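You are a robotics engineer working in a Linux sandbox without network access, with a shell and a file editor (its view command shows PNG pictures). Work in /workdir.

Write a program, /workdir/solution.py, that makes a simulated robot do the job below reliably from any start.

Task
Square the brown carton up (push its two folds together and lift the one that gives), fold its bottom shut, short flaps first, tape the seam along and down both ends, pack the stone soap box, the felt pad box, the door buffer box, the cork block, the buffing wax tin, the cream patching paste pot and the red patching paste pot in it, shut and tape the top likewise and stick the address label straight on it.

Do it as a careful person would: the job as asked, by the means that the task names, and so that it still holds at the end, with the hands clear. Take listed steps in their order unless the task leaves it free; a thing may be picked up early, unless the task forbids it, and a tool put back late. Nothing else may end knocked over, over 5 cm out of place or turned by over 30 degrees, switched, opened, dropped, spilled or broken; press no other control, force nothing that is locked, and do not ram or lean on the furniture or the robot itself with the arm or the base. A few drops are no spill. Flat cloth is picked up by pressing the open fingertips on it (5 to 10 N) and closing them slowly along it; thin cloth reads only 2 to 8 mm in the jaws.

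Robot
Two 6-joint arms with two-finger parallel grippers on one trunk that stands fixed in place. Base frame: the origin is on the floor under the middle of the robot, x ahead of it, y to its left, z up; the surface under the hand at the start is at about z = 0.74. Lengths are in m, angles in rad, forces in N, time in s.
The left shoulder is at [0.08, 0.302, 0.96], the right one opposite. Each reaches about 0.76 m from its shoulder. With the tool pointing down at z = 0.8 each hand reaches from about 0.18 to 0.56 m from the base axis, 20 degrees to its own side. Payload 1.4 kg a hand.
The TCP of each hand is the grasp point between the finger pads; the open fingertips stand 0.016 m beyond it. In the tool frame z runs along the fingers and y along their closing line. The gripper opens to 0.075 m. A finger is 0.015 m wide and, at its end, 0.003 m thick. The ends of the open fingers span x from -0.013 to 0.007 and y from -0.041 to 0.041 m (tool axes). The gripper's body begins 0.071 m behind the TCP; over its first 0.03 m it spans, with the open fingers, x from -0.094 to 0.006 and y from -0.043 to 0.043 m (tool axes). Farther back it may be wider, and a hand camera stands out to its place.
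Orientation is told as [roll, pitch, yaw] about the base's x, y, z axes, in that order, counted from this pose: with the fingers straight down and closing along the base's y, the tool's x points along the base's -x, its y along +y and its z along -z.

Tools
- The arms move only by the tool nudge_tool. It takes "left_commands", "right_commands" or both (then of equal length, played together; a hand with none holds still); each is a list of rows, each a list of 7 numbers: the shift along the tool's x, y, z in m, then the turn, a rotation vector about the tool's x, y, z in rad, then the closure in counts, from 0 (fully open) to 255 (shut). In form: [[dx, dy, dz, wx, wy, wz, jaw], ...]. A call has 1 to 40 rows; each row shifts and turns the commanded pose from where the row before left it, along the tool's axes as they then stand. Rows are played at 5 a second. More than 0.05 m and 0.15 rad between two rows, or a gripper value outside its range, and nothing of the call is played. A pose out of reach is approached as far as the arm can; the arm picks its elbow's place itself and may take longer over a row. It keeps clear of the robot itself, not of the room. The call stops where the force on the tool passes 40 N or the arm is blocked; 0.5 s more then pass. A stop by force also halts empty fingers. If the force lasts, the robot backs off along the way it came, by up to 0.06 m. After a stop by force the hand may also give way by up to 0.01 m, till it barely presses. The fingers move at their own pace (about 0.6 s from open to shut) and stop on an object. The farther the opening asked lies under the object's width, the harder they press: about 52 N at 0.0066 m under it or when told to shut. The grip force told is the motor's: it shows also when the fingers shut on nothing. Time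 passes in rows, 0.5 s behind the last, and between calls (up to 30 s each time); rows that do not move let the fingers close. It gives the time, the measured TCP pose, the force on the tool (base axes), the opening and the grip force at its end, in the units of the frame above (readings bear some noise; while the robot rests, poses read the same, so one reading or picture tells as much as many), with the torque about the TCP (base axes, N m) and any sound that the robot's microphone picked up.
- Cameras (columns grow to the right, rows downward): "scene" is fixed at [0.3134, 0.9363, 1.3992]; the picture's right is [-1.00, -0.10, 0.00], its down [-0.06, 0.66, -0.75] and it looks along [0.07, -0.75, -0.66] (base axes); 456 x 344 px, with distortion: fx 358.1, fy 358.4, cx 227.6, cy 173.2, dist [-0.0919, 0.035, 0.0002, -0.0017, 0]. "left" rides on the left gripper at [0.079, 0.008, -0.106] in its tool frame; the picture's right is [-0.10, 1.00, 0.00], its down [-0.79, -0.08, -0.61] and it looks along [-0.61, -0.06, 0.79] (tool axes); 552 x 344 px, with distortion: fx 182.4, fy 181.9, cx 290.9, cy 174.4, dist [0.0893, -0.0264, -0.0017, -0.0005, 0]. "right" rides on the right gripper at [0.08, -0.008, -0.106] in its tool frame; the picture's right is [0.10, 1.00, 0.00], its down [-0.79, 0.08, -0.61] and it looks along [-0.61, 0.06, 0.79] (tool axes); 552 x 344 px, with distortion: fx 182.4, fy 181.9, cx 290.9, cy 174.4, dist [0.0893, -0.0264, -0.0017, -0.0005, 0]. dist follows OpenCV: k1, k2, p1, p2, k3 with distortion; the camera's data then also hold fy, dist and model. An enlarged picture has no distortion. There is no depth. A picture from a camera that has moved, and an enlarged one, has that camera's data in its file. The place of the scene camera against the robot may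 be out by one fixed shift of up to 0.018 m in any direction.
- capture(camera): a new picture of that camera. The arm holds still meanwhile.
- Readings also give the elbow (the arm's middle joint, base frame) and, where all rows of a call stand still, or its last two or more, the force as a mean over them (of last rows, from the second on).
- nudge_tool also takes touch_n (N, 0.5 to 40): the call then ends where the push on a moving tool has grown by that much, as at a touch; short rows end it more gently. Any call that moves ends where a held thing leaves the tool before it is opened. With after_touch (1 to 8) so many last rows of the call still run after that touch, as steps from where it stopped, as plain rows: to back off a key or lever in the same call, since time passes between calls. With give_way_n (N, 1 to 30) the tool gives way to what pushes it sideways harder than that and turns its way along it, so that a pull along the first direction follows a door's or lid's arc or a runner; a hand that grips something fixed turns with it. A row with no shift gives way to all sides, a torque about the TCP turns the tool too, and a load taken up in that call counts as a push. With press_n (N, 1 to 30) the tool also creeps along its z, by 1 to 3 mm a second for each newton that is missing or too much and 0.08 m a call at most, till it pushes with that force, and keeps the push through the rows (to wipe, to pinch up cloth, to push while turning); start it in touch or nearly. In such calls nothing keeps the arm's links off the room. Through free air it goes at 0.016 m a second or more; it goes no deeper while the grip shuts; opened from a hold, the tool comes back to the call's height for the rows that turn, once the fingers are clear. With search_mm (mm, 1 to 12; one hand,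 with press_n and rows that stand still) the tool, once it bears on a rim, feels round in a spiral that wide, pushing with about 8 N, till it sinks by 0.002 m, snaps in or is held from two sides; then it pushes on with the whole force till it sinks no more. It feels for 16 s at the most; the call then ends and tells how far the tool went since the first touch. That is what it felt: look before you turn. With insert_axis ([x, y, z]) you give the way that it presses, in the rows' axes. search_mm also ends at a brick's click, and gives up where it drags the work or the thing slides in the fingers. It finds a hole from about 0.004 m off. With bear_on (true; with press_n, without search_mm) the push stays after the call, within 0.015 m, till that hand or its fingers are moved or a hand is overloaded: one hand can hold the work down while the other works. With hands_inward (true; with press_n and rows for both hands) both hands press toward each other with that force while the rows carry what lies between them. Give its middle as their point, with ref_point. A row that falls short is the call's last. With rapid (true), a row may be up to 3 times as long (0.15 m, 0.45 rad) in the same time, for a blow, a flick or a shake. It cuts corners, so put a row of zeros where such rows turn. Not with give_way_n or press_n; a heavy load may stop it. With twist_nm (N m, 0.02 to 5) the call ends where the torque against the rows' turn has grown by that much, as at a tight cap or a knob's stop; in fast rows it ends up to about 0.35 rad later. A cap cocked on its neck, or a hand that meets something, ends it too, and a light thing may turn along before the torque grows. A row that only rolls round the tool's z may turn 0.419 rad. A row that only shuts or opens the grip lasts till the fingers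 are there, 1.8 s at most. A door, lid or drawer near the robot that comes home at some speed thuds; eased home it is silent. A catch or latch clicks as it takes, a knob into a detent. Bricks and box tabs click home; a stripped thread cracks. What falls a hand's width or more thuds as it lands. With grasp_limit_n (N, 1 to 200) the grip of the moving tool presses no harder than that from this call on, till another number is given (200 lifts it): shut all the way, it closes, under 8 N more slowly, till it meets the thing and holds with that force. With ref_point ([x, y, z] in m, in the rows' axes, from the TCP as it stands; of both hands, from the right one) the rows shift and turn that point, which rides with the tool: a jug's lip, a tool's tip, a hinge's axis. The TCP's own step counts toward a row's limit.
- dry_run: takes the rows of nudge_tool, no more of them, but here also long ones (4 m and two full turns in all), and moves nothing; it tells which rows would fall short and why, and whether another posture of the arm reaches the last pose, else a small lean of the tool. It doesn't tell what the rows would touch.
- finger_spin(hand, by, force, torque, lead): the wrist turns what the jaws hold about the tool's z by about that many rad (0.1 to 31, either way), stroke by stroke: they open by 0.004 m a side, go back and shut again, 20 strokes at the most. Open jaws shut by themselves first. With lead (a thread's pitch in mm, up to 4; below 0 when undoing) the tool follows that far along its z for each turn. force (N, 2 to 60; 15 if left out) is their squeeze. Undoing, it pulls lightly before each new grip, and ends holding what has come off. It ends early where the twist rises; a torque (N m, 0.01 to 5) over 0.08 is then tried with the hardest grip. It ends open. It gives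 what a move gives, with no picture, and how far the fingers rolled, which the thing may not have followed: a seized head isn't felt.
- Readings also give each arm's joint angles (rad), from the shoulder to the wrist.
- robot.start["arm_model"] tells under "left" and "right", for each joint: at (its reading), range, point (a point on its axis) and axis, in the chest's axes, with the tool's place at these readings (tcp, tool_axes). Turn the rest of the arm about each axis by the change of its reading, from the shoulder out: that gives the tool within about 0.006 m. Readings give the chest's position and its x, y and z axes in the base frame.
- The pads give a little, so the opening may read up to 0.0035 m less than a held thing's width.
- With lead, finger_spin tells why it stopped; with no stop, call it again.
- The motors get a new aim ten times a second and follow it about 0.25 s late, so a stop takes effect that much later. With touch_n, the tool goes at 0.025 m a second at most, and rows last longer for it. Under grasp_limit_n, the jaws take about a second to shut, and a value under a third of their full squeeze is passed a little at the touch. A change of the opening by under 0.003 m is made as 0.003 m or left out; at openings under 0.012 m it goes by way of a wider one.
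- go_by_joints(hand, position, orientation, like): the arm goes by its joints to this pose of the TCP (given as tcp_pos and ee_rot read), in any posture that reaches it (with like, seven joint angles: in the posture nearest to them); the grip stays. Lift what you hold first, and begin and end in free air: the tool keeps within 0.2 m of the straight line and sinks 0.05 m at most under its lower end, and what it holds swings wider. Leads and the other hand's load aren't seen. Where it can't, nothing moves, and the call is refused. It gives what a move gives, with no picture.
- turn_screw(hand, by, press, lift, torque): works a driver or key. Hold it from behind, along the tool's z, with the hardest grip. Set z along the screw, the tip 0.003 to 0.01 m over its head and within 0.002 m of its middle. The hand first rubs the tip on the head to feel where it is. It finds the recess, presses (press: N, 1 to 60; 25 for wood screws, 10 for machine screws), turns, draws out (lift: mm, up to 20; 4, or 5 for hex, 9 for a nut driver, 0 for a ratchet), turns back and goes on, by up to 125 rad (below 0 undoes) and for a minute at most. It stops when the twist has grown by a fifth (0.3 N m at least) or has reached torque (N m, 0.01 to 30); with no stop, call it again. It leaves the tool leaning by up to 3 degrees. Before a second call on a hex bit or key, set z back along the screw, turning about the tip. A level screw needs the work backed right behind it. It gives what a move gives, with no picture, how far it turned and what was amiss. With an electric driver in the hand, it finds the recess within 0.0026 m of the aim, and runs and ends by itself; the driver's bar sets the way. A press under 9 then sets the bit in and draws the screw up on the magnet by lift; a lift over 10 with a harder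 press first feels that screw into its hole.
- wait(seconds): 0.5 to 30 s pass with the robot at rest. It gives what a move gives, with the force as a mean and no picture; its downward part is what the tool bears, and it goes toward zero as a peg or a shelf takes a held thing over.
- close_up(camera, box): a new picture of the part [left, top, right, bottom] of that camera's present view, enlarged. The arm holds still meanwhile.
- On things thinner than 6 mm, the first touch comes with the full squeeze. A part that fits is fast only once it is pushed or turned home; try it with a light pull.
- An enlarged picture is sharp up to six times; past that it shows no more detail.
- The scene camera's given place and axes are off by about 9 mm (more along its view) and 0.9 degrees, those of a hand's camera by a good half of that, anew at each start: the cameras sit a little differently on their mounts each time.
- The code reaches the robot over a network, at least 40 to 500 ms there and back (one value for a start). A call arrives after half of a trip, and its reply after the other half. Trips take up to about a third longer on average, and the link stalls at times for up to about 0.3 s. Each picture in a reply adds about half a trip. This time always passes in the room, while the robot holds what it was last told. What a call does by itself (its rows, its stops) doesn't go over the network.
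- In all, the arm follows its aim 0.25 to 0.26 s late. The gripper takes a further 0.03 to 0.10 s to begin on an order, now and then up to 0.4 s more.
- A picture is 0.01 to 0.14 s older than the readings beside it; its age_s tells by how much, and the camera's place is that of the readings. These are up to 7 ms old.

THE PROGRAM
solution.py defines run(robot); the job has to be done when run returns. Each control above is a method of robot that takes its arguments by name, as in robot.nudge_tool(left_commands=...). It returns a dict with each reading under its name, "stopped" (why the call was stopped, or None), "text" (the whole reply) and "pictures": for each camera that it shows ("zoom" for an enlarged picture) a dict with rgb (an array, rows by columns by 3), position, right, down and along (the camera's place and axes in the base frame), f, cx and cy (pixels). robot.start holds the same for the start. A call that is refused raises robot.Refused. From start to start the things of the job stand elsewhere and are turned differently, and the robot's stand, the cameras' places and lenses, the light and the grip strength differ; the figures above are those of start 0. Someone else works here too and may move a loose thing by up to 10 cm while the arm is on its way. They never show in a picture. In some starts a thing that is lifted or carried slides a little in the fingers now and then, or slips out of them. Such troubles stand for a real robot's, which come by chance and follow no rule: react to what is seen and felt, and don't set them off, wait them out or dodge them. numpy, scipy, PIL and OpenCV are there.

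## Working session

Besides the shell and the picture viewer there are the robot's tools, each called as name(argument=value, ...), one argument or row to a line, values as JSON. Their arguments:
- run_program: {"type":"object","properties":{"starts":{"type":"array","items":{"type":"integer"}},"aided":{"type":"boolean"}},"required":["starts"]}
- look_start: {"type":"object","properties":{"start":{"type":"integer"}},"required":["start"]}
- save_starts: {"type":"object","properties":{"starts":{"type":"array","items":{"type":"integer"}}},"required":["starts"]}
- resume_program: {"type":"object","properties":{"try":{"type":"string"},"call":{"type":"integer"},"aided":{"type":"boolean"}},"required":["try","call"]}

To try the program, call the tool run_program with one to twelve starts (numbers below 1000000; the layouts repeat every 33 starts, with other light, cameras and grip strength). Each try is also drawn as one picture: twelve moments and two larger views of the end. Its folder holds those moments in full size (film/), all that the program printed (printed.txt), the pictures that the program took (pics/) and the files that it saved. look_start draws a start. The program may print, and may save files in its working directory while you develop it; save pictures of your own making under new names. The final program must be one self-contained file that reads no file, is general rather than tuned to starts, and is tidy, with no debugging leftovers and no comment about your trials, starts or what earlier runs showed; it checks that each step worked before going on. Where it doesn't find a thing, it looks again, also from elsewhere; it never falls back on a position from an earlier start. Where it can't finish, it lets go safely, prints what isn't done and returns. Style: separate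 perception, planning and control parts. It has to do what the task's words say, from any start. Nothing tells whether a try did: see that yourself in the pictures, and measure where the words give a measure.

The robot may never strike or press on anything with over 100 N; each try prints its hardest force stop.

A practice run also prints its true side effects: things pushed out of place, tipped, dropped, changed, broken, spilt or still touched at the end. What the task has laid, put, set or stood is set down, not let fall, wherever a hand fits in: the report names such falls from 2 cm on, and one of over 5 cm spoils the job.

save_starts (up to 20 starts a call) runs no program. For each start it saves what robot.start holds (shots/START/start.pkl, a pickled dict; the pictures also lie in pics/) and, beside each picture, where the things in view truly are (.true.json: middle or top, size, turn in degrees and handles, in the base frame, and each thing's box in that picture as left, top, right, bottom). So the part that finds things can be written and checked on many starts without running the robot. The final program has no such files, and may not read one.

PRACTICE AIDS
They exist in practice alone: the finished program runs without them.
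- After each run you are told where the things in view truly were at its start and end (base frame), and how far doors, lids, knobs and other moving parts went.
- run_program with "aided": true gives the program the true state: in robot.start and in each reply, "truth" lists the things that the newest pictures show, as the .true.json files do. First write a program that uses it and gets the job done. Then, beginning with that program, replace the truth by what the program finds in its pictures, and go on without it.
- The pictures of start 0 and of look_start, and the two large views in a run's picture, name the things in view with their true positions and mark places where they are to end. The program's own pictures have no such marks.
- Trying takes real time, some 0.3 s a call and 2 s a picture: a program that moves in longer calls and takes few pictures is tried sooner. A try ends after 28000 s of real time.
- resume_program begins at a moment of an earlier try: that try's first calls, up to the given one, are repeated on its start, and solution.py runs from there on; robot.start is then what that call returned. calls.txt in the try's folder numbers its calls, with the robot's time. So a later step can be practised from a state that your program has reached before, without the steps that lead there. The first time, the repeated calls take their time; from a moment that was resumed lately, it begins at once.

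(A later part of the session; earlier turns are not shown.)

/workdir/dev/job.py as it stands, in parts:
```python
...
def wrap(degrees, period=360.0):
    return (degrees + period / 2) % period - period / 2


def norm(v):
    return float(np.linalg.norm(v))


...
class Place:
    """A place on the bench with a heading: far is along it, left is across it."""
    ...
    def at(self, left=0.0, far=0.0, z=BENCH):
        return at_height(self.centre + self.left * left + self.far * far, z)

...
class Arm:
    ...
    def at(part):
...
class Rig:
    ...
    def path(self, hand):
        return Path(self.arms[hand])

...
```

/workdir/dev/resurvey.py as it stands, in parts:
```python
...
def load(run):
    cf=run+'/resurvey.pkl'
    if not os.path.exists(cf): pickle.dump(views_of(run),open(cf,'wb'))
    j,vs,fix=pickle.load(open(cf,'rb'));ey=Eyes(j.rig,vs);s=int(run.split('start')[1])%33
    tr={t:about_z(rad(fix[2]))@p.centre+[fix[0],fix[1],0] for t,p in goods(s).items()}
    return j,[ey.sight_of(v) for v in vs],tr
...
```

```bash
cd /workdir; for s in 66 68 69; do echo == $s; grep -v '^fix\|bench (\|^CKPT\|roller\|roll [-0-9]' runs/092_start$s/log.txt | cut -c1-200 | uniq; tail -3 runs/092_start$s/printed.txt; done
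```

```text
== 66
#52 still gun 1.13/v0.88 (475,-209,6.6) d3,-1 z0
#56 lift gun True w22
#62 still gun 1.17/v0.84 (457,-542,50.0) d3,-0 z0
#66 still flat 1.08/v0.86 (497,68,-6.8) d4,0 z0
#71 still flat 1.14/v0.83 (468,13,-1.7) d29,-2 z0
#76 still flat 1.12/v0.82 (465,-3,-0.7) d14,-1 z0
#84 push_folds 0 False z-0.6 [ 2 -1  2] s350 [-4 34  4] s261 W=2.0 |[471, 91, 742] y-92 t0
#87 still flat 1.16/v0.80 (467,9,0.1) d12,1 z0
#92 still flat 1.14/v0.81 (464,4,-0.5) d19,-1 z0
#97 push_folds -0.002 True z-0.4 [ 5 -3  0] s352 [10 13 15] s317 W=54.3 |[468, 84, 744] y-90 t1
#105 t=220 see<raise_walls bottom lying (466,77,-0.2) s2 0.81/e0.64/v0.91 err(-1,2,0.5) |[468, 76, 742] y-90 t0
#115 t=245 see<turn bottom  (418,-2,12.0) s4 0.75/e0.59/v0.84 0.29/e0.20/v0.88 err(-0,2,0.3) |[345, -18, 866] y-78 t90
#133 t=298 see<bend bottom  (421,-2,12.1) l92 r92 0.80/e0.57/v0.87 err(-0,-2,0.2) lbf=94 rbf=94 |[345, -19, 866] y-78 t90
#142 t=320 see<slide bottom  (447,-35,53.1) l92 r92 0.62/e0.53/v0.90 0.32/e0.25/v0.83 err(3,-2,0.2) lbf=94 rbf=94 |[398, -96, 866] y-37 t90
  STOP #154 fold_pair:1936 stopped in row 2 (left hand): the arm was blocked (hand on something outside); the commanded pose is now the measured one
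#154 t=341     L[473,4,944] e[0,0,0] F[0,1,0] w0 R[429,-58,931] e[0,0,0] F[0,0,2] w0 bbf=34 fbf=87 lbf=94 rbf=93 |[386,-116,866] y-35 t90
#154 back_off
#159 t=349 see<bend bottom  (431,-60,55.7) l92 r92 f34 n50 0.59/e0.51/v0.88 err(7,-2,0.6) bbf=31 fbf=49 lbf=93 rbf=93 |[381, -121, 866] y-34 t90
#168 t=370 see<slide bottom  (443,-26,52.2) l92 r92 f34 n50 0.61/e0.54/v0.86 0.60/e0.54/v0.86 err(-0,-5,1.2) bbf=31 fbf=49 lbf=93 rbf=93 |[394, -91, 866] y-37 t90
#181 t=396 see<bend bottom  (412,-70,55.7) l92 r92 f34 n56 0.61/e0.51/v0.86 err(2,-5,0.6) bbf=31 fbf=53 lbf=93 rbf=93 |[364, -136, 866] y-34 t90
#190 t=418 see<slide bottom  (443,-29,52.0) l92 r92 f34 n56 0.58/e0.52/v0.86 0.58/e0.53/v0.86 err(-2,-4,0.3) bbf=31 fbf=53 lbf=93 rbf=93 |[395, -93, 866] y-38 t90
#203 t=443 see<bend bottom  (412,-73,54.5) l92 r92 f34 n56 0.59/e0.50/v0.85 err(3,-6,0.9) bbf=31 fbf=53 lbf=93 rbf=93 |[364, -139, 866] y-35 t90
FAILED 4 fold_shut Trouble("the flaps don't stay where they are bent") 
#204 back_off
== 68
#51 still gun 1.18/v0.88 (534,-272,4.9) d4,-1 z0
#55 lift gun True w22
#61 still gun 1.19/v0.85 (382,-391,69.9) d2,-0 z0
#66 still red patch 1.03/v1.00 (334,64,0.0) d5,0 z4
#69 lift red patch True w45 turn-40 p16 r0 a0 s0
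#77 still flat 1.05/v0.91 (507,56,-30.7) d7,2 z0
#82 still flat 1.10/v0.82 (467,7,-4.9) d23,-5 z0
#87 still flat 1.07/v0.82 (464,-3,-3.5) d13,-3 z0
#94 push_folds 0 True z-0.6 [ 0 -4 -2] s356 [10 11 16] s322 W=53.8 |[474, 77, 743] y-93 t1
#102 t=190 see<raise_walls bottom lying (472,65,-4.4) s2 0.82/e0.64/v0.93 err(-2,2,1.0) |[474, 63, 742] y-93 t0
#112 t=214 see<turn bottom  (414,-4,13.5) s4 0.82/e0.61/v0.85 0.28/e0.20/v0.90 err(-3,4,0.1) W=93.6 |[344, -24, 866] y-76 t90
#129 t=262 see<bend bottom  (417,-4,13.7) l90 r92 0.81/e0.57/v0.88 err(-2,0,-0.1) lbf=93 rbf=94 |[343, -24, 866] y-76 t90
#137 t=282 see<slide bottom  (445,-28,53.2) l90 r92 0.67/e0.57/v0.91 0.32/e0.25/v0.81 err(-1,-2,0.4) lbf=93 rbf=94 |[399, -91, 866] y-36 t90
#151 t=307 see<bend bottom  (450,-32,57.3) l90 r92 f76 n50 0.65/e0.60/v0.88 err(1,-1,0.3) bbf=52 fbf=52 lbf=93 rbf=94 |[408, -97, 866] y-32 t90
#154 still gun 0.94/v0.78 (381,-389,69.5) d2,-0 z0
#159 lift gun True w22
    #176 heard snap
#185 t=394 see<lay_tape bottom  (449,-31,56.2) l90 r92 f90 n90 0.64/e0.58/v0.96 0.50/e0.47/v0.90 err(-1,-1,1.4) lbf=93 rbf=94 |[408, -97, 866] y-32 t90
#188 cover [0.0, 1.0, 1.0, 1.0]
  !! margin clamp 1897 left -0.0 [ 50.   7. 133.  14. 102. 118.]
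  !! margin clamp 1898 left -0.0 [ 50.   7. 133.  14. 102. 118.]
  !! margin clamp 1899 left -0.0 [ 50.   8. 132.  14. 102. 118.]
#198 t=421 see<turn top lying (444,41,23.6)  0.70/e0.56/v0.96 0.25/e0.15/v0.97 err(-2,4,0.1) lbf=91 |[449, 40, 895] y-66 t180
#207 t=441 see<turn top  (427,33,24.0)  0.75/e0.60/v0.98 0.34/e0.29/v0.97 err(-1,4,0.6) |[500, 66, 792] y-65 t90
#222 t=470 see<bend top  (427,36,23.9) l-51 r-49 0.76/e0.58/v0.98 err(4,2,-0.2) ltf=-50 rtf=-49 |[497, 71, 792] y-66 t90
#226 still stone soa 1.19/v1.00 (442,503,48.4) d6,-0 z4
#229 lift stone soa True w48 turn0 p28 r0 a0 s-10
#236 in_slot 0.97/v0.82 d10,-7
#239 t=501 see<move_good top  (427,36,23.9) l-51 r-49 0.73/e0.57/v0.97 err(4,2,-0.2) ltf=-50 rtf=-49 |[497, 71, 792] y-66 t90
#243 still door buff 1.12/v1.00 (387,284,44.7) d1,1 z0
#246 lift door buff True w39 turn0 p-9 r0 a0 s14
#252 in_slot 1.23/v0.74 d5,2
#255 t=533 see<move_good top  (428,37,24.0) l-51 r-49 0.75/e0.59/v0.98 err(4,1,-0.4) ltf=-50 rtf=-49 |[497, 71, 792] y-66 t90
#259 still cork bloc 1.07/v0.98 (648,341,-98.1) d3,1 z0
#264 lift cork bloc True w44 turn180 p30 r-8 a-15 s-10
#270 in_slot 1.05/v0.98 d7,11
#273 t=566 see<move_good top  (427,38,24.0) l-51 r-49 0.73/e0.58/v0.98 err(2,2,-0.3) ltf=-50 rtf=-49 |[497, 71, 792] y-66 t90
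#277 still felt pad  0.79/v1.00 (779,386,54.9) d10,2 z4
#279 still buffing w 1.06/v1.00 (399,390,0.0) d2,0 z0
#282 lift buffing w True w53 turn14 p3 r0 a0 s0
#289 in_slot 1.25/v1.00 d4,0
#292 t=601 see<move_good top  (426,37,24.0) l-51 r-49 0.71/e0.57/v0.98 err(3,2,-0.3) ltf=-50 rtf=-49 |[497, 71, 792] y-66 t90
#296 still red patch 1.06/v1.00 (451,342,46.3) d9,0 z0
#299 lift red patch True w45 turn-40 p10 r0 a0 s0
#305 in_slot 1.12/v1.00 d3,0
#308 t=629 see<move_good top  (426,38,24.0) l-51 r-49 0.71/e0.58/v0.97 err(2,2,-0.3) ltf=-50 rtf=-49 |[497, 71, 792] y-66 t90
#310 still cream pat 1.13/v1.00 (534,378,0.0) d3,0 z0
#313 lift cream pat True w45 turn8 p16 r0 a0 s0
#321 still cream pat 1.12/v1.00 (422,359,0.5) d2,0 z0
#325 lift cream pat True w45 turn8 p16 r0 a0 s0
#333 still cream pat 1.15/v1.00 (418,360,0.5) d2,0 z0
#336 lift cream pat True w45 turn8 p16 r0 a0 s0
#344 still cream pat 1.13/v1.00 (418,359,0.5) d2,0 z0
#349 lift cream pat True w45 turn8 p16 r0 a0 s0
#357 still cream pat 1.14/v1.00 (418,359,0.5) d2,0 z0
#361 lift cream pat True w45 turn8 p16 r0 a0 s0
#369 still cream pat 1.10/v1.00 (420,360,0.5) d1,0 z0
#372 lift cream pat True w45 turn8 p16 r0 a0 s0
#380 still cream pat 1.16/v1.00 (417,359,0.5) d3,0 z0
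#384 lift cream pat True w45 turn8 p16 r0 a0 s0
#392 still cream pat 1.12/v1.00 (417,359,0.5) d3,0 z0
#396 lift cream pat True w45 turn8 p16 r0 a0 s0
#404 still cream pat 1.17/v1.00 (415,359,0.5) d6,0 z0
#407 lift cream pat True w45 turn8 p16 r0 a0 s0
#416 still cream pat 1.16/v1.00 (415,359,0.5) d5,0 z0
#421 lift cream pat True w45 turn8 p16 r0 a0 s0
#430 still cream pat 1.12/v1.00 (420,360,0.5) d1,0 z0
#434 lift cream pat True w45 turn8 p16 r0 a0 s0
#441 still cream pat 1.12/v1.00 (422,360,0.5) d2,0 z0
#446 lift cream pat True w45 turn8 p16 r0 a0 s0
#455 still cream pat 1.15/v1.00 (419,358,0.5) d2,0 z0
#460 lift cream pat True w45 turn8 p16 r0 a0 s0
#468 still cream pat 1.13/v1.00 (422,359,0.5) d2,0 z0
#473 lift cream pat True w45 turn8 p16 r0 a0 s0
#481 still cream pat 1.13/v1.00 (422,360,0.5) d2,0 z0
#485 lift cream pat True w45 turn8 p16 r0 a0 s0
#493 still cream pat 1.12/v1.00 (420,360,0.5) d1,0 z0
#497 lift cream pat True w45 turn8 p16 r0 a0 s0
#504 still cream pat 1.11/v1.00 (416,359,0.5) d4,0 z0
#508 lift cream pat True w45 turn8 p16 r0 a0 s0
#515 still cream pat 1.11/v1.00 (422,360,0.5) d2,0 z0
#519 lift cream pat True w45 turn8 p16 r0 a0 s0
FAILED 7 pack Trouble("the goods can't all be packed") 
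#524 back_off
== 69
#51 still gun 1.16/v0.84 (489,-363,5.8) d4,-0 z0
#56 lift gun True w22
#62 still gun 1.09/v0.83 (323,-661,30.4) d3,0 z0
#67 still cork bloc 0.90/v1.00 (606,39,-55.0) d8,4 z0
#71 lift cork bloc True w44 turn0 p32 r0 a0 s0
#79 still buffing w 1.00/v1.00 (334,237,0.0) d0,0 z0
#82 lift buffing w True w53 turn-12 p16 r0 a0 s0
#91 still cream pat 1.12/v1.00 (423,257,0.0) d33,0 z0
#94 still cream pat 1.05/v1.00 (422,253,0.0) d4,0 z0
#98 lift cream pat True w45 turn-6 p16 r0 a0 s0
#105 still red patch 1.06/v1.00 (652,180,0.0) d6,0 z0
#109 lift red patch True w45 turn-11 p28 r0 a0 s0
#115 still flat 0.96/v0.79 (406,-98,25.7) d3,0 z0
#120 still flat 1.06/v0.82 (450,-27,-0.6) d15,-1 z0
#127 push_folds 0 True z-0.9 [-1 -1  0] s352 [ 3 10 11] s320 W=51.0 |[456, 53, 742] y-91 t0
#135 t=256 see<raise_walls bottom lying (452,47,-0.5) s4 0.82/e0.63/v0.92 err(-2,3,-0.1) |[455, 44, 742] y-91 t0
#145 t=280 see<turn bottom  (412,-5,13.8) s4 0.85/e0.61/v0.85 0.40/e0.27/v0.91 err(-1,2,0.6) |[341, -25, 866] y-76 t90
#162 t=330 see<bend bottom  (414,-8,13.8) l92 r92 0.85/e0.60/v0.89 err(1,1,0.6) lbf=94 rbf=94 |[341, -26, 866] y-76 t90
#170 t=350 see<slide bottom  (443,-26,53.5) l92 r92 0.75/e0.57/v0.89 0.44/e0.24/v0.84 err(-2,-4,0.9) lbf=93 rbf=94 |[398, -92, 866] y-36 t90
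#185 t=377 see<bend bottom  (451,-36,57.9) l92 r92 f52 n50 0.72/e0.58/v0.90 err(6,-1,0.5) bbf=52 fbf=52 lbf=93 rbf=94 |[405, -98, 866] y-32 t90
#188 still gun 0.93/v0.82 (320,-661,30.4) d3,0 z0
#193 lift gun True w22
  !! margin run_tape 2014 right -0.01 [ -0.  57.  14.  37.  33. -11.]
    #210 heard snap
#219 t=471 see<lay_tape bottom  (447,-34,57.8) l92 r92 f90 n90 0.64/e0.56/v0.97 0.54/e0.45/v0.92 err(3,1,0.6) lbf=94 rbf=94 |[405, -96, 866] y-32 t90
#222 cover [0.0, 1.0, 1.0, 1.0]
  !! margin clamp 1897 left -0.06 [ 52.   8. 132.  15. 103. 121.]
  !! margin clamp 1898 left -0.06 [ 52.   8. 132.  15. 103. 121.]
  !! margin clamp 1899 left -0.06 [ 52.   9. 131.  15. 103. 121.]
  !! margin clamp 1908 left -0.05 [ 51.  10. 127.  17. 103. 121.]
#232 t=499 see<turn top lying (448,37,22.7)  0.67/e0.54/v0.95 0.30/e0.19/v0.97 err(3,4,0.7) lbf=92 |[450, 41, 895] y-67 t180
#241 t=519 see<turn top  (424,28,25.2)  0.71/e0.58/v0.98 0.38/e0.30/v0.98 err(5,2,0.2) |[493, 66, 792] y-65 t90
#255 t=548 see<bend top  (423,32,24.7) l-51 r-51 0.70/e0.57/v0.98 err(4,-0,-0.3) ltf=-50 rtf=-50 |[491, 68, 792] y-66 t90
#258 still stone soa 0.45/v1.00 (428,355,-21.5) d82,-0 z4
#258 SEARCH stone soap box
#261  found True (322,282,-19.8)
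#264 t=561 see<move_good top  (420,33,24.4) l-51 r-51 0.69/e0.55/v0.98 err(3,2,-0.0) ltf=-50 rtf=-50 |[491, 68, 792] y-66 t90
#266 still stone soa 1.07/v1.00 (328,282,-19.8) d6,0 z4
#269 lift stone soa True w51 turn0 p28 r0 a-15 s-10
#276 in_slot 0.84/v0.82 d7,0
#279 t=590 see<move_good top  (423,34,24.8) l-51 r-51 0.69/e0.55/v0.96 err(3,-0,-0.4) ltf=-50 rtf=-50 |[491, 68, 792] y-66 t90
#281 still felt pad  1.01/v1.00 (454,333,34.5) d1,-1 z0
#285 lift felt pad  True w44 turn0 p5 r0 a0 s12
#292 in_slot 1.27/v0.52 d8,-1
#295 t=622 see<move_good top  (421,33,24.5) l-51 r-51 0.69/e0.56/v0.98 err(3,1,-0.1) ltf=-50 rtf=-50 |[491, 68, 792] y-66 t90
#298 still door buff 1.14/v1.00 (619,358,-42.8) d4,1 z0
#301 lift door buff True w39 turn180 p-3 r-8 a-30 s14
#306 in_slot 1.05/v1.00 d10,1
#309 t=655 see<move_good top  (421,35,24.6) l-51 r-51 0.70/e0.56/v0.98 err(1,0,0.8) ltf=-50 rtf=-50 |[490, 69, 792] y-65 t90
#312 still cork bloc 0.69/v1.00 (419,420,-47.4) d1,4 z0
#315 lift cork bloc True w45 turn0 p30 r0 a0 s-10
#322 in_slot 0.88/v1.00 d10,6
#325 t=684 see<move_good top  (423,35,25.3) l-51 r-51 0.69/e0.56/v0.98 err(2,-1,0.1) ltf=-50 rtf=-50 |[490, 69, 792] y-65 t90
#328 still buffing w 1.04/v1.00 (525,381,22.8) d6,0 z0
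#331 lift buffing w True w53 turn-12 p3 r0 a0 s0
#337 in_slot 1.23/v1.00 d19,0
#340 t=712 see<move_good top  (426,37,25.2) l-51 r-51 0.70/e0.57/v0.98 err(2,-0,-0.8) ltf=-50 rtf=-50 |[495, 71, 792] y-66 t90
#343 still cream pat 1.10/v1.00 (480,463,27.6) d3,0 z0
#346 lift cream pat True w45 turn-6 p10 r0 a0 s0
#351 in_slot 0.53/v1.00 d17,0
#354 t=740 see<move_good top  (427,36,24.9) l-51 r-51 0.71/e0.57/v0.98 err(4,-1,-0.5) ltf=-50 rtf=-50 |[495, 71, 792] y-66 t90
#357 still red patch 1.10/v1.00 (358,480,42.8) d2,0 z0
#360 lift red patch True w45 turn-11 p10 r0 a0 s0
#367 in_slot 0.86/v1.00 d12,0
#370 t=771 see<move_good top  (427,36,25.2) l-51 r-51 0.68/e0.57/v0.98 err(4,-1,-0.8) ltf=-50 rtf=-50 |[495, 71, 792] y-66 t90
ston(-56,-45,7 y10 t0) felt(4,-6,10 y-2 t90) door(82,14,8 y-2 t0) cork(-66,38,7 y10 t0) buff(3,47,4 y85 t0) patc(12,-54,7 y-1 t90) patc(6,35,40 y-57 t22)
#389 t=823 see<bend top  (427,37,24.9) l90 r90 0.75/e0.55/v0.96 err(2,0,-0.5) ltf=92 rtf=89 |[496, 71, 792] y-66 t90
#398 t=843 see<slide top  (443,-33,53.6) l90 r90 0.71/e0.54/v0.99 0.31/e0.18/v0.96 err(3,1,-1.2) ltf=92 rtf=89 |[487, 31, 792] y-38 t90
#413 t=870 see<bend top  (447,-34,52.6) l90 r90 f66 n54 0.72/e0.59/v0.99 err(7,-0,-0.2) btf=52 ftf=52 ltf=92 rtf=89 |[487, 31, 792] y-38 t90
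#416 still gun 0.96/v0.85 (324,-661,30.7) d4,0 z0
#419 lift gun True w22
    #436 heard snap
#445 t=961 see<lay_tape top  (443,-33,52.4) l90 r90 f90 n90 0.72/e0.60/v1.00 0.57/e0.45/v0.98 err(4,1,0.0) btf=90 ftf=90 ltf=92 rtf=90 |[487, 31, 792] y-38 t90
#448 cover [1.0, 1.0, 1.0, 1.0]
#457 t=985 see<slide top  (439,75,4.4) l90 r90 f90 n90 0.79/e0.61/v0.90 0.27/e0.15/v0.97 err(3,1,-0.0) btf=90 ftf=90 ltf=92 rtf=90 |[516, 84, 792] y-86 t90
#459 still gun 1.12/v0.86 (328,-666,30.4) d7,-0 z0
#464 lift gun True w22
#469 still gun 1.10/v0.83 (494,-364,5.7) d5,-0 z0
#472 t=1011 see<stick_label top  (437,76,4.6) l90 r90 f90 n90 0.81/e0.63/v0.90 err(2,3,-0.2) btf=90 ftf=90 ltf=92 rtf=90 |[516, 84, 792] y-86 t90
#472 label_lies 0.31/v1.00 d53,0
#474 still label 1.28/v0.96 (393,-522,-7.1) d4,-1 z0
#479 feeder 0.39 tilt 40 skew 0
#492 t=1075 see<stick_label top  (437,76,4.8) l90 r90 f90 n90 0.76/e0.60/v0.90 err(2,3,-0.4) btf=90 ftf=90 ltf=91 rtf=90 |[516, 84, 792] y-86 t90
#492 label_lies 1.13/v1.00 d7,0
#492 back_off
```

```bash
cd /workdir; ls runs/092_start69/v | grep png | sed -n '20,80p' | tr '\n' ' '; cat dev/mos.py; sed -n '/^class Grasp/,/^def find_gun_spot/p' src/50_planning.py
```

```text
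184_lz_see_cart.png 185_rz_see_cart.png 188_r_still_th.png 218_lz_see_cart.png 219_rz_see_cart.png 221_lz_taped.png 222_rz_taped.png 231_lz_see_cart.png 232_rz_see_cart.png 240_lz_see_cart.png 241_rz_see_cart.png 254_lz_see_cart.png 255_rz_see_cart.png 258_l_still_th.png 261_l_search.png 263_lz_see_cart.png 264_rz_see_cart.png 266_l_still_th.png 276_l_carry_go.png 278_lz_see_cart.png 279_rz_see_cart.png 281_l_still_th.png 292_l_carry_go.png 294_lz_see_cart.png 295_rz_see_cart.png 298_l_still_th.png 306_l_carry_go.png 308_lz_see_cart.png 309_rz_see_cart.png 312_l_still_th.png 322_l_carry_go.png 324_lz_see_cart.png 325_rz_see_cart.png 328_l_still_th.png 337_l_carry_go.png 339_lz_see_cart.png 340_rz_see_cart.png 343_l_still_th.png 351_l_carry_go.png 353_lz_see_cart.png 354_rz_see_cart.png 357_l_still_th.png 367_l_carry_go.png 369_lz_see_cart.png 370_rz_see_cart.png 388_lz_see_cart.png 389_rz_see_cart.png 397_lz_see_cart.png 398_rz_see_cart.png 412_lz_see_cart.png 413_rz_see_cart.png 416_r_still_th.png 444_lz_see_cart.png 445_rz_see_cart.png 447_lz_taped.png 448_rz_taped.png 456_lz_see_cart.png 457_rz_see_cart.png 459_r_still_th.png 469_r_still_th.png 471_lz_see_cart.png import sys,glob,cv2,numpy as np,os
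# usage: mos.py rundir cols scale idx...   (idx = prefix of picture file); hand pictures are turned upright
d=sys.argv[1];cols=int(sys.argv[2]);sc=float(sys.argv[3]);ims=[]
fs=[]
for a in sys.argv[4:]:
    if '-' in a and a.replace('-','').isdigit():
        lo,hi=map(int,a.split('-'))
        for i in range(lo,hi+1): fs+=sorted(glob.glob(f'{d}/pics/{i:03d}_*.png'))
    elif a.isdigit(): fs+=sorted(glob.glob(f'{d}/pics/{int(a):03d}_*.png'))
    else: fs+=sorted(glob.glob(f'{d}/{a}'))
for f in fs:
    im=cv2.imread(f)
    im=cv2.resize(im,None,fx=sc,fy=sc,interpolation=cv2.INTER_CUBIC if sc>1 else cv2.INTER_AREA)
    cv2.putText(im,os.path.basename(f)[:-4],(4,16),0,0.5,(255,0,255),1,cv2.LINE_AA);ims.append(im)
H=max(i.shape[0] for i in ims);W=max(i.shape[1] for i in ims)
ims=[cv2.copyMakeBorder(i,0,H-i.shape[0],0,W-i.shape[1],0) for i in ims]
while len(ims)%cols: ims.append(np.zeros_like(ims[0]))
cv2.imwrite('/workdir/tmp/m.png',np.vstack([np.hstack(ims[i:i+cols]) for i in range(0,len(ims),cols)]))
class Grasp:
    """The left hand on a good. The good squares itself to the jaws as they shut, so that roll and askew don't last.

    turn is from the good's length to the hand's heading, and shift is along that from its middle to the fingers."""

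    def __init__(self, good, turn, pitch, shift, roll=0.0, askew=0.0):
        self.good, self.turn, self.pitch, self.shift, self.roll, self.askew = good, turn, pitch, shift, roll, askew
        self.span = good.length if turn % 180 == 90 else good.width
        self.opening = min(OPEN, self.span / cosd(askew) + 0.014 * tand(abs(askew)) + 0.02)

    def taking(self, place):
        point = at_height(place.centre + heading(place.yaw + self.turn) * self.shift, BENCH + self.good.height - HOLD_DEPTH)
        return with_point(point, facing(place.yaw + self.turn + self.askew, self.pitch, self.roll), PAD)

    def corners(self):
        """The held good's outline at its foot and its top, in tool axes."""
        place = Place(ZERO, 0)
        position, axes = Grasp(self.good, self.turn, self.pitch, self.shift).taking(place)
        return (np.vstack([self.good.outline(place, BENCH + z) for z in (0, self.good.height)]) - position) @ axes

    def hull(self):
        corners = self.corners()[::6 if self.good.round else 1]
        return np.column_stack([corners + 0.2 * (corners.mean(0) - corners), np.full(len(corners), 0.01)])

    def setting(self, point, yaw, pitch, roll=0.0):
        """The hand's pose that has the good over a point, and its lowest edge level with it."""
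        axes = facing(yaw, pitch, roll)
        position = with_point(point + heading(yaw) * self.shift, axes, PAD)[0]
        return at_height(position, point[2] - (self.corners() @ axes[2]).min()), axes


class Slot:
    """Where a good goes in the open carton, and how the hand has to lean to fit in there."""

    def __init__(self, along, across, floor, pitch, roll, shift=0.0, on=None):
        self.along, self.across, self.floor, self.pitch, self.roll, self.shift = along, across, floor, pitch, roll, shift
        self.on = on

    def place(self, carton):
        return Place(carton.at(self.along, self.across), carton.yaw - 90)

    def way(self, carton, grasp):
        """From over the flaps down to the slot."""
        def pose(part, z, pitch):
            return grasp.setting(carton.at(self.along * (0.6 + 0.4 * part), self.across * (0.5 + 0.5 * part), z),
                                 carton.yaw - 90, pitch, self.roll * (0.5 + 0.5 * part))

        return [easiest('left', ([pose(0, RIM['top'] + FLAP + 0.015, pitch)] for pitch in max(self.pitch, 5) + np.arange(0, 30, 5)))[0],
                pose(0, self.floor + 0.075, np.clip(self.pitch, 0, 28)), pose(0.2, self.floor + 0.04, min(self.pitch, 26)),
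                pose(1, self.floor + 0.006, self.pitch), pose(1, self.floor, self.pitch)]


# The ends hold only low things: the short flaps swing far down into them as they are folded.
SLOTS = {SOAP: Slot(-0.066, -0.033, BENCH + 0.007, 28, -17, -0.01), CORK: Slot(-0.068, 0.035, BENCH + 0.007, 30, 18, -0.01),
         FELT: Slot(0.008, -0.031, BENCH + 0.005, 5, -13, 0.012), TIN: Slot(0.004, 0.032, BENCH + 0.004, 3, 18),
         BUFFERS: Slot(0.07, 0.018, BENCH + 0.007, -9, 10, 0.014),
         CREAM_POT: Slot(0.006, -0.029, BENCH + 0.037, 10, -11, on=FELT), RED_POT: Slot(0.004, 0.03, BENCH + 0.034, 10, 12, on=TIN)}


def hover(hand, pose):
    """A little over a pose, and nearer where the arm wouldn't reach that."""
    return easiest(hand, ([shifted(pose, Z * 0.035 + homeward(hand, pose[0]) * back)] for back in (0, 0.006, 0.012, 0.018)), 0.06)[0]


def fits(pose, opening, blocks, leeway=0.0):
    """Whether the left hand can come down to this pose between the blocks."""
    if ease('left', pose) < (0.02 if pose[1][2, 2] > -0.7 else 0.08) - 10 * leeway:
        return False
    middles, radii = arm_balls('left', pose, hand_hull(opening))
    return all((block.distances(middles) - radii).min() > 0.001 - leeway for block in blocks)


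def find_grasp(good, place, blocks, to_pack):
    """The plainest grasp that fits: one that suits the good's slot, or else any that lifts it. None if there is none."""
    slot, radial = SLOTS[good], bearing(place.centre - shoulder_of('left'))
    if to_pack:
        leans = [(slot.pitch + off, slot.shift, abs(off) / 8) for off in (0, 6, 12, 17, -6, -12)]
    else:
        leans = [(pitch, shift, abs(pitch - 15) / 20 - shift * 60) for pitch in range(0, 54, 4)
                 for shift in (0, -0.15 * good.length, -0.3 * good.length)[:3 - 2 * good.round]]
    if good.round:
        turns = [(radial - place.yaw + off, 0, abs(off) / 90) for off in range(-105, 120, 15)]
    else:
        turns = [(turn, askew, abs(askew) / 12 + abs(wrap(place.yaw + turn - radial)) / 180 + (turn % 180) / 60)
                 for turn in range(0, 360, 180 if to_pack or good.length > 0.065 else 90)
                 for askew in ((0, 15, -15, 30, -30) if turn % 180 == 0 else (0,))
                 if abs(wrap(place.yaw + turn + askew - radial)) < 115]
    choices = sorted((lean[2] + turn[2] + abs(roll) / 8, turn[0], *lean[:2], roll, turn[1])
                     for lean in leans for turn in turns for roll in ((0, 8, -8) if to_pack else (0, 8, -8, 16, -16)))
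    for _, *choice in choices:
        grasp = Grasp(good, *choice)
        if fits(grasp.taking(place), grasp.opening, blocks):
            return grasp
    return None


def find_spot(grasp, spots, blocks, later_blocks, to_pack):
    """Where on the bench to set a held good down: its place and the hand's pose. None if no spot will do.

    With to_pack it has to be ready for its slot there, once the later blocks stand too."""
    good = grasp.good
    pitch = grasp.pitch - np.clip(grasp.pitch - SLOTS[good].pitch, -8, 8)
    for spot in spots:
        radial = bearing(spot - shoulder_of('left'))
        for off in (0, 35, -35, 70, -70):
            place = Place(spot, radial + off - grasp.turn)
            outline = np.vstack([good.outline(place, BENCH), spot])
            if any(block.level_distances(outline).min() < 0.022 for block in blocks + later_blocks):
                continue
            pose = grasp.setting(spot, radial + off, pitch)
            if fits(pose, grasp.span + 0.02, blocks) and (not to_pack or fits(
                    Grasp(good, 0 if grasp.turn % 180 == 90 else grasp.turn, SLOTS[good].pitch + 6, SLOTS[good].shift).taking(place),
                    good.width + 0.02, blocks + later_blocks)):
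                return place, pose
    return None


def handle_pose(gun, to_work):
    """The hand on the lying gun's handle: as it comes, or the other way round, as it has to be to work the gun."""
    grip = WORK_GRIP if to_work else CARRY_GRIP
    return gun.at(HANDLE_LEFT, grip, HANDLE_HEIGHT), facing(gun.yaw, 10 * to_work, 0, 180 * to_work)


def on_gun(left, far, to_work=True):
    """A point of the held gun's middle plane, in tool axes."""
    gun = Place(ZERO, 0)
    position, axes = handle_pose(gun, to_work)
    return axes.T @ (gun.at(left, far, GUN_HEIGHT) - position)


def gun_hull(to_work):
    balls = [(*point, 0.026) for point in circle(0.029)[::3]] + [(-0.045, 0.06, 0.022), (-0.057, 0.1, 0.02), (HANDLE_LEFT, -0.178, 0.014)]
    return np.array([(*on_gun(left, far, to_work), radius) for left, far, radius in balls])


def find_gun_spot(bench, blocks):
```

```bash
cd /workdir; python3 dev/mos.py runs/092_start69 3 0.9 'v/*l_carry_go.png' 'v/369_lz*.png' 'v/324_lz*.png'; grep -n "^SOAP\|^FELT\|^CORK\|^TIN\|^BUFF\|_POT =\|Good(" src/15_things.py; grep -n "HOLD_DEPTH\|^PAD\|^TIP" src/*.py | head
```

```text
150:SOAP, FELT, BUFFERS, CORK, TIN, CREAM_POT, RED_POT = GOODS = [
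151:    Good('stone soap box', 'blue', 0.075, 0.048, 0.028), Good('felt pad box', 'green', 0.062, 0.045, 0.032),
152:    Good('door buffer box', 'white', 0.055, 0.04, 0.025), Good('cork block', 'cork', 0.07, 0.045, 0.026),
153:    Good('buffing wax tin', 'yellow', 0.054, 0.054, 0.03), Good('cream patching paste pot', 'cream', 0.046, 0.046, 0.04),
154:    Good('red patching paste pot', 'clay', 0.046, 0.046, 0.04)]
src/10_geometry.py:15:TIP = np.array([0.0, 0.0, 0.016])
src/50_planning.py:27:PAD, HOLD_DEPTH = np.array([-0.003, 0, 0.006]), 0.009      # the middle of the fingers' hold, and how far under a good's top
src/50_planning.py:230:        point = at_height(place.centre + heading(place.yaw + self.turn) * self.shift, BENCH + self.good.height - HOLD_DEPTH)
```

View /workdir/tmp/m.png

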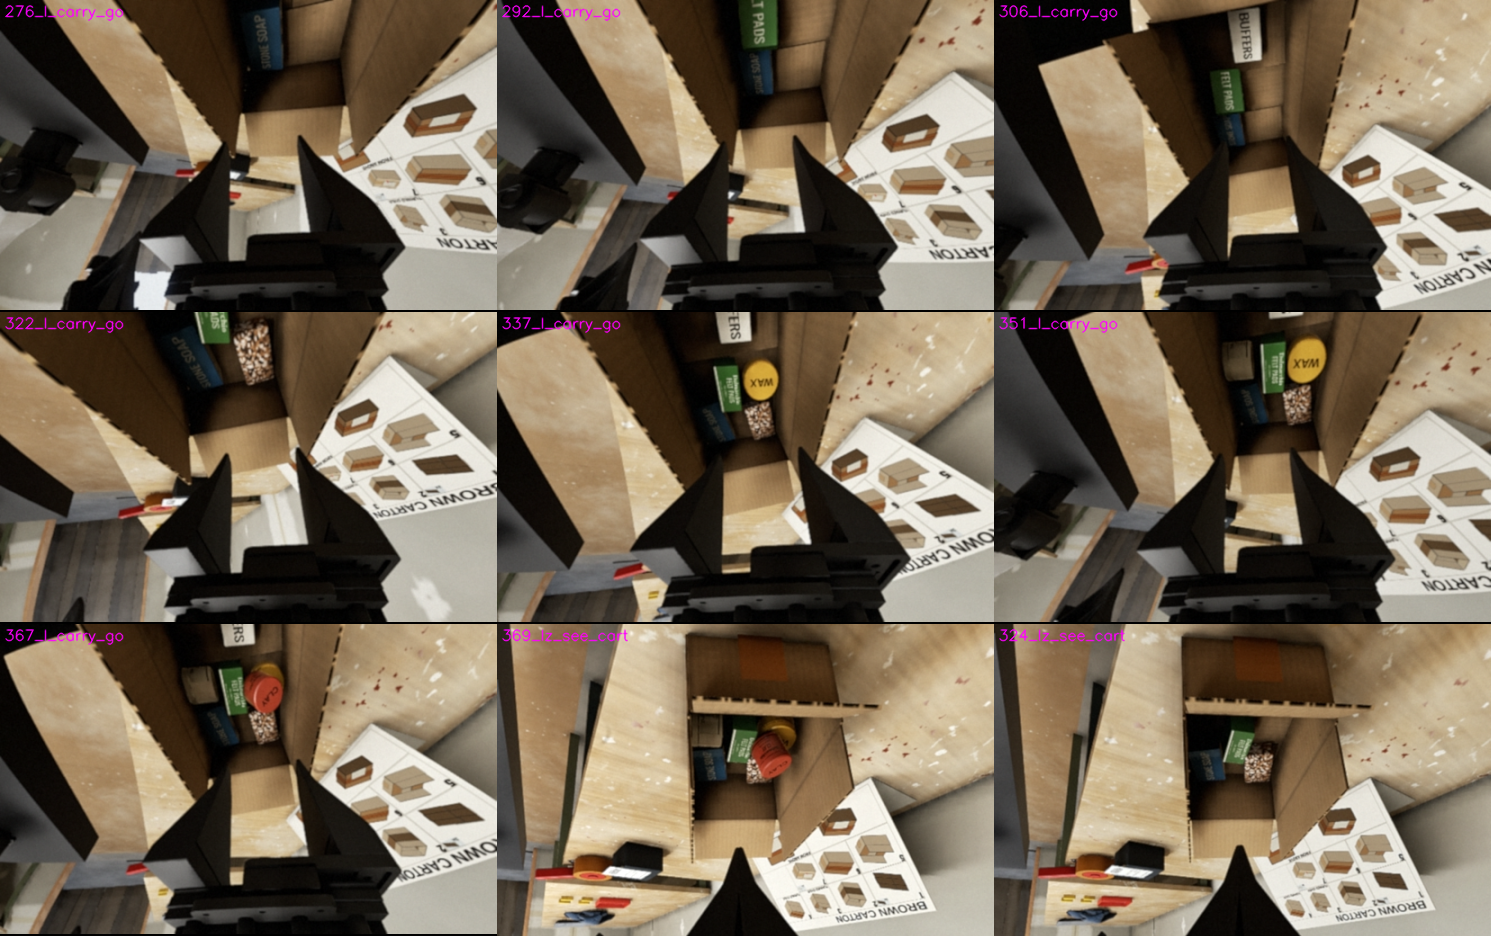

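```bash
cd /workdir/dev; cat > ins.py <<'E'
import sys,glob,pickle
sys.path.insert(0,'/workdir/dev')
from dbg import *
for run in sys.argv[1:]:
    print(run)
    for f in sorted(glob.glob(f'/workdir/runs/{run}/v/*_l_carry_go.pkl')):
        n=int(os.path.basename(f)[:3])
        nx=[g for g in sorted(glob.glob(f'/workdir/runs/{run}/v/*.pkl')) if n<=int(os.path.basename(g)[:3])<=n+3]
        T={}
        for g in nx[::-1]:
            for t in pickle.load(open(g,'rb'))[1]: T[t['name']+(str(np.round(t['centre'],2)) if 'pot' in t['name'] else '')]=t
        c=T.get('brown carton')
        if not c: print(n,'?');continue
        p=Place(c['centre'],c['yaw']+90);p=Place(p.at(0,-.0765),p.yaw)
        o=[]
        for t in T.values():
            if any(w in t['name'] for w in('box','pot','tin','cork')):
                q=np.array(t['centre'])-p.centre
                if norm(q[:2])<.13: o.append('%s(%.0f,%.0f,%.0f y%.0f t%d)'%(t['name'][:4],q@p.left*1e3,q@p.far*1e3,(q[2]-t['size'][2]/2)*1e3,wrap(t['yaw']-p.yaw-90*(t['size'][0]>=t['size'][1]),180),t['tilt']))
        print(n,*o)
E
python3 ins.py 092_start69 092_start67 092_start68 091_start65; sed -n '315,323p' ../runs/092_start69/calls.txt | cut -c1-200
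```

```text
092_start69
276 ston(-61,-37,7 y1 t0)
292 ston(-61,-37,7 y1 t0) felt(9,-24,18 y-1 t32)
306 ston(-59,-37,7 y0 t0) felt(10,-24,18 y-2 t33) door(79,16,8 y-1 t0)
322 ston(-59,-45,7 y11 t0) felt(-0,-5,10 y-6 t89) door(79,16,8 y-1 t0) cork(-65,39,7 y9 t0)
337 ston(-61,-44,7 y11 t0) felt(-1,-8,10 y-3 t90) door(78,14,8 y-1 t0) cork(-69,40,7 y11 t0) buff(-0,43,4 y86 t0)
351 ston(-61,-44,7 y11 t0) felt(1,-3,10 y0 t90) door(78,14,8 y-1 t0) cork(-69,40,7 y11 t0) buff(-0,43,4 y86 t0) patc(8,-53,7 y0 t90)
367 ston(-61,-44,7 y11 t0) felt(-0,-5,10 y-1 t90) door(78,14,8 y-1 t0) cork(-69,40,7 y11 t0) buff(0,48,4 y86 t0) patc(8,-53,7 y0 t90) patc(2,36,40 y-56 t22)
092_start67
225 ston(-65,-34,7 y-8 t0)
240 ston(-65,-35,7 y-7 t0) felt(7,-36,6 y-2 t4)
264 ston(-65,-35,7 y-7 t0) felt(13,-42,17 y-11 t48) door(70,25,8 y-3 t0)
280 ston(-63,-36,7 y-2 t0) felt(13,-42,17 y-10 t47) door(70,25,8 y-3 t0) cork(-66,41,7 y12 t0)
316 ston(-63,-36,7 y-2 t0) felt(13,-42,17 y-10 t47) door(70,25,8 y-3 t0) cork(-66,41,7 y12 t0) buff(3,31,4 y38 t0)
332 ston(-63,-36,7 y-2 t0) felt(11,-51,6 y0 t4) door(70,25,8 y-3 t0) cork(-66,41,7 y12 t0) buff(3,31,4 y38 t0) patc(4,-35,37 y34 t4)
346 ston(-63,-36,7 y-2 t0) felt(11,-51,6 y0 t4) door(70,25,8 y-3 t0) cork(-66,41,7 y12 t0) buff(3,31,4 y38 t0) patc(4,-35,37 y34 t4) patc(3,32,34 y61 t0)
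092_start68
236 ston(-62,-35,7 y-7 t0)
252 ston(-62,-35,7 y-7 t0) door(69,13,8 y0 t0)
270 ston(-59,-35,7 y-5 t0) door(70,12,8 y0 t0) cork(-60,41,7 y12 t0)
289 ston(-59,-35,7 y-5 t0) door(70,12,8 y0 t0) cork(-60,41,7 y12 t0) buff(5,33,4 y-79 t0)
305 ston(-59,-35,7 y-5 t0) door(70,12,8 y0 t0) cork(-60,41,7 y12 t0) buff(5,33,4 y-79 t0) patc(3,29,34 y68 t0)
091_start65
315 666.2 s nudge_tool
316 670.2 s nudge_tool
317 672.3 s nudge_tool
318 673.4 s nudge_tool
319 674.4 s nudge_tool
320 677.7 s nudge_tool
321 681.7 s nudge_tool
322 681.9 s capture
323 684.4 s nudge_tool
```

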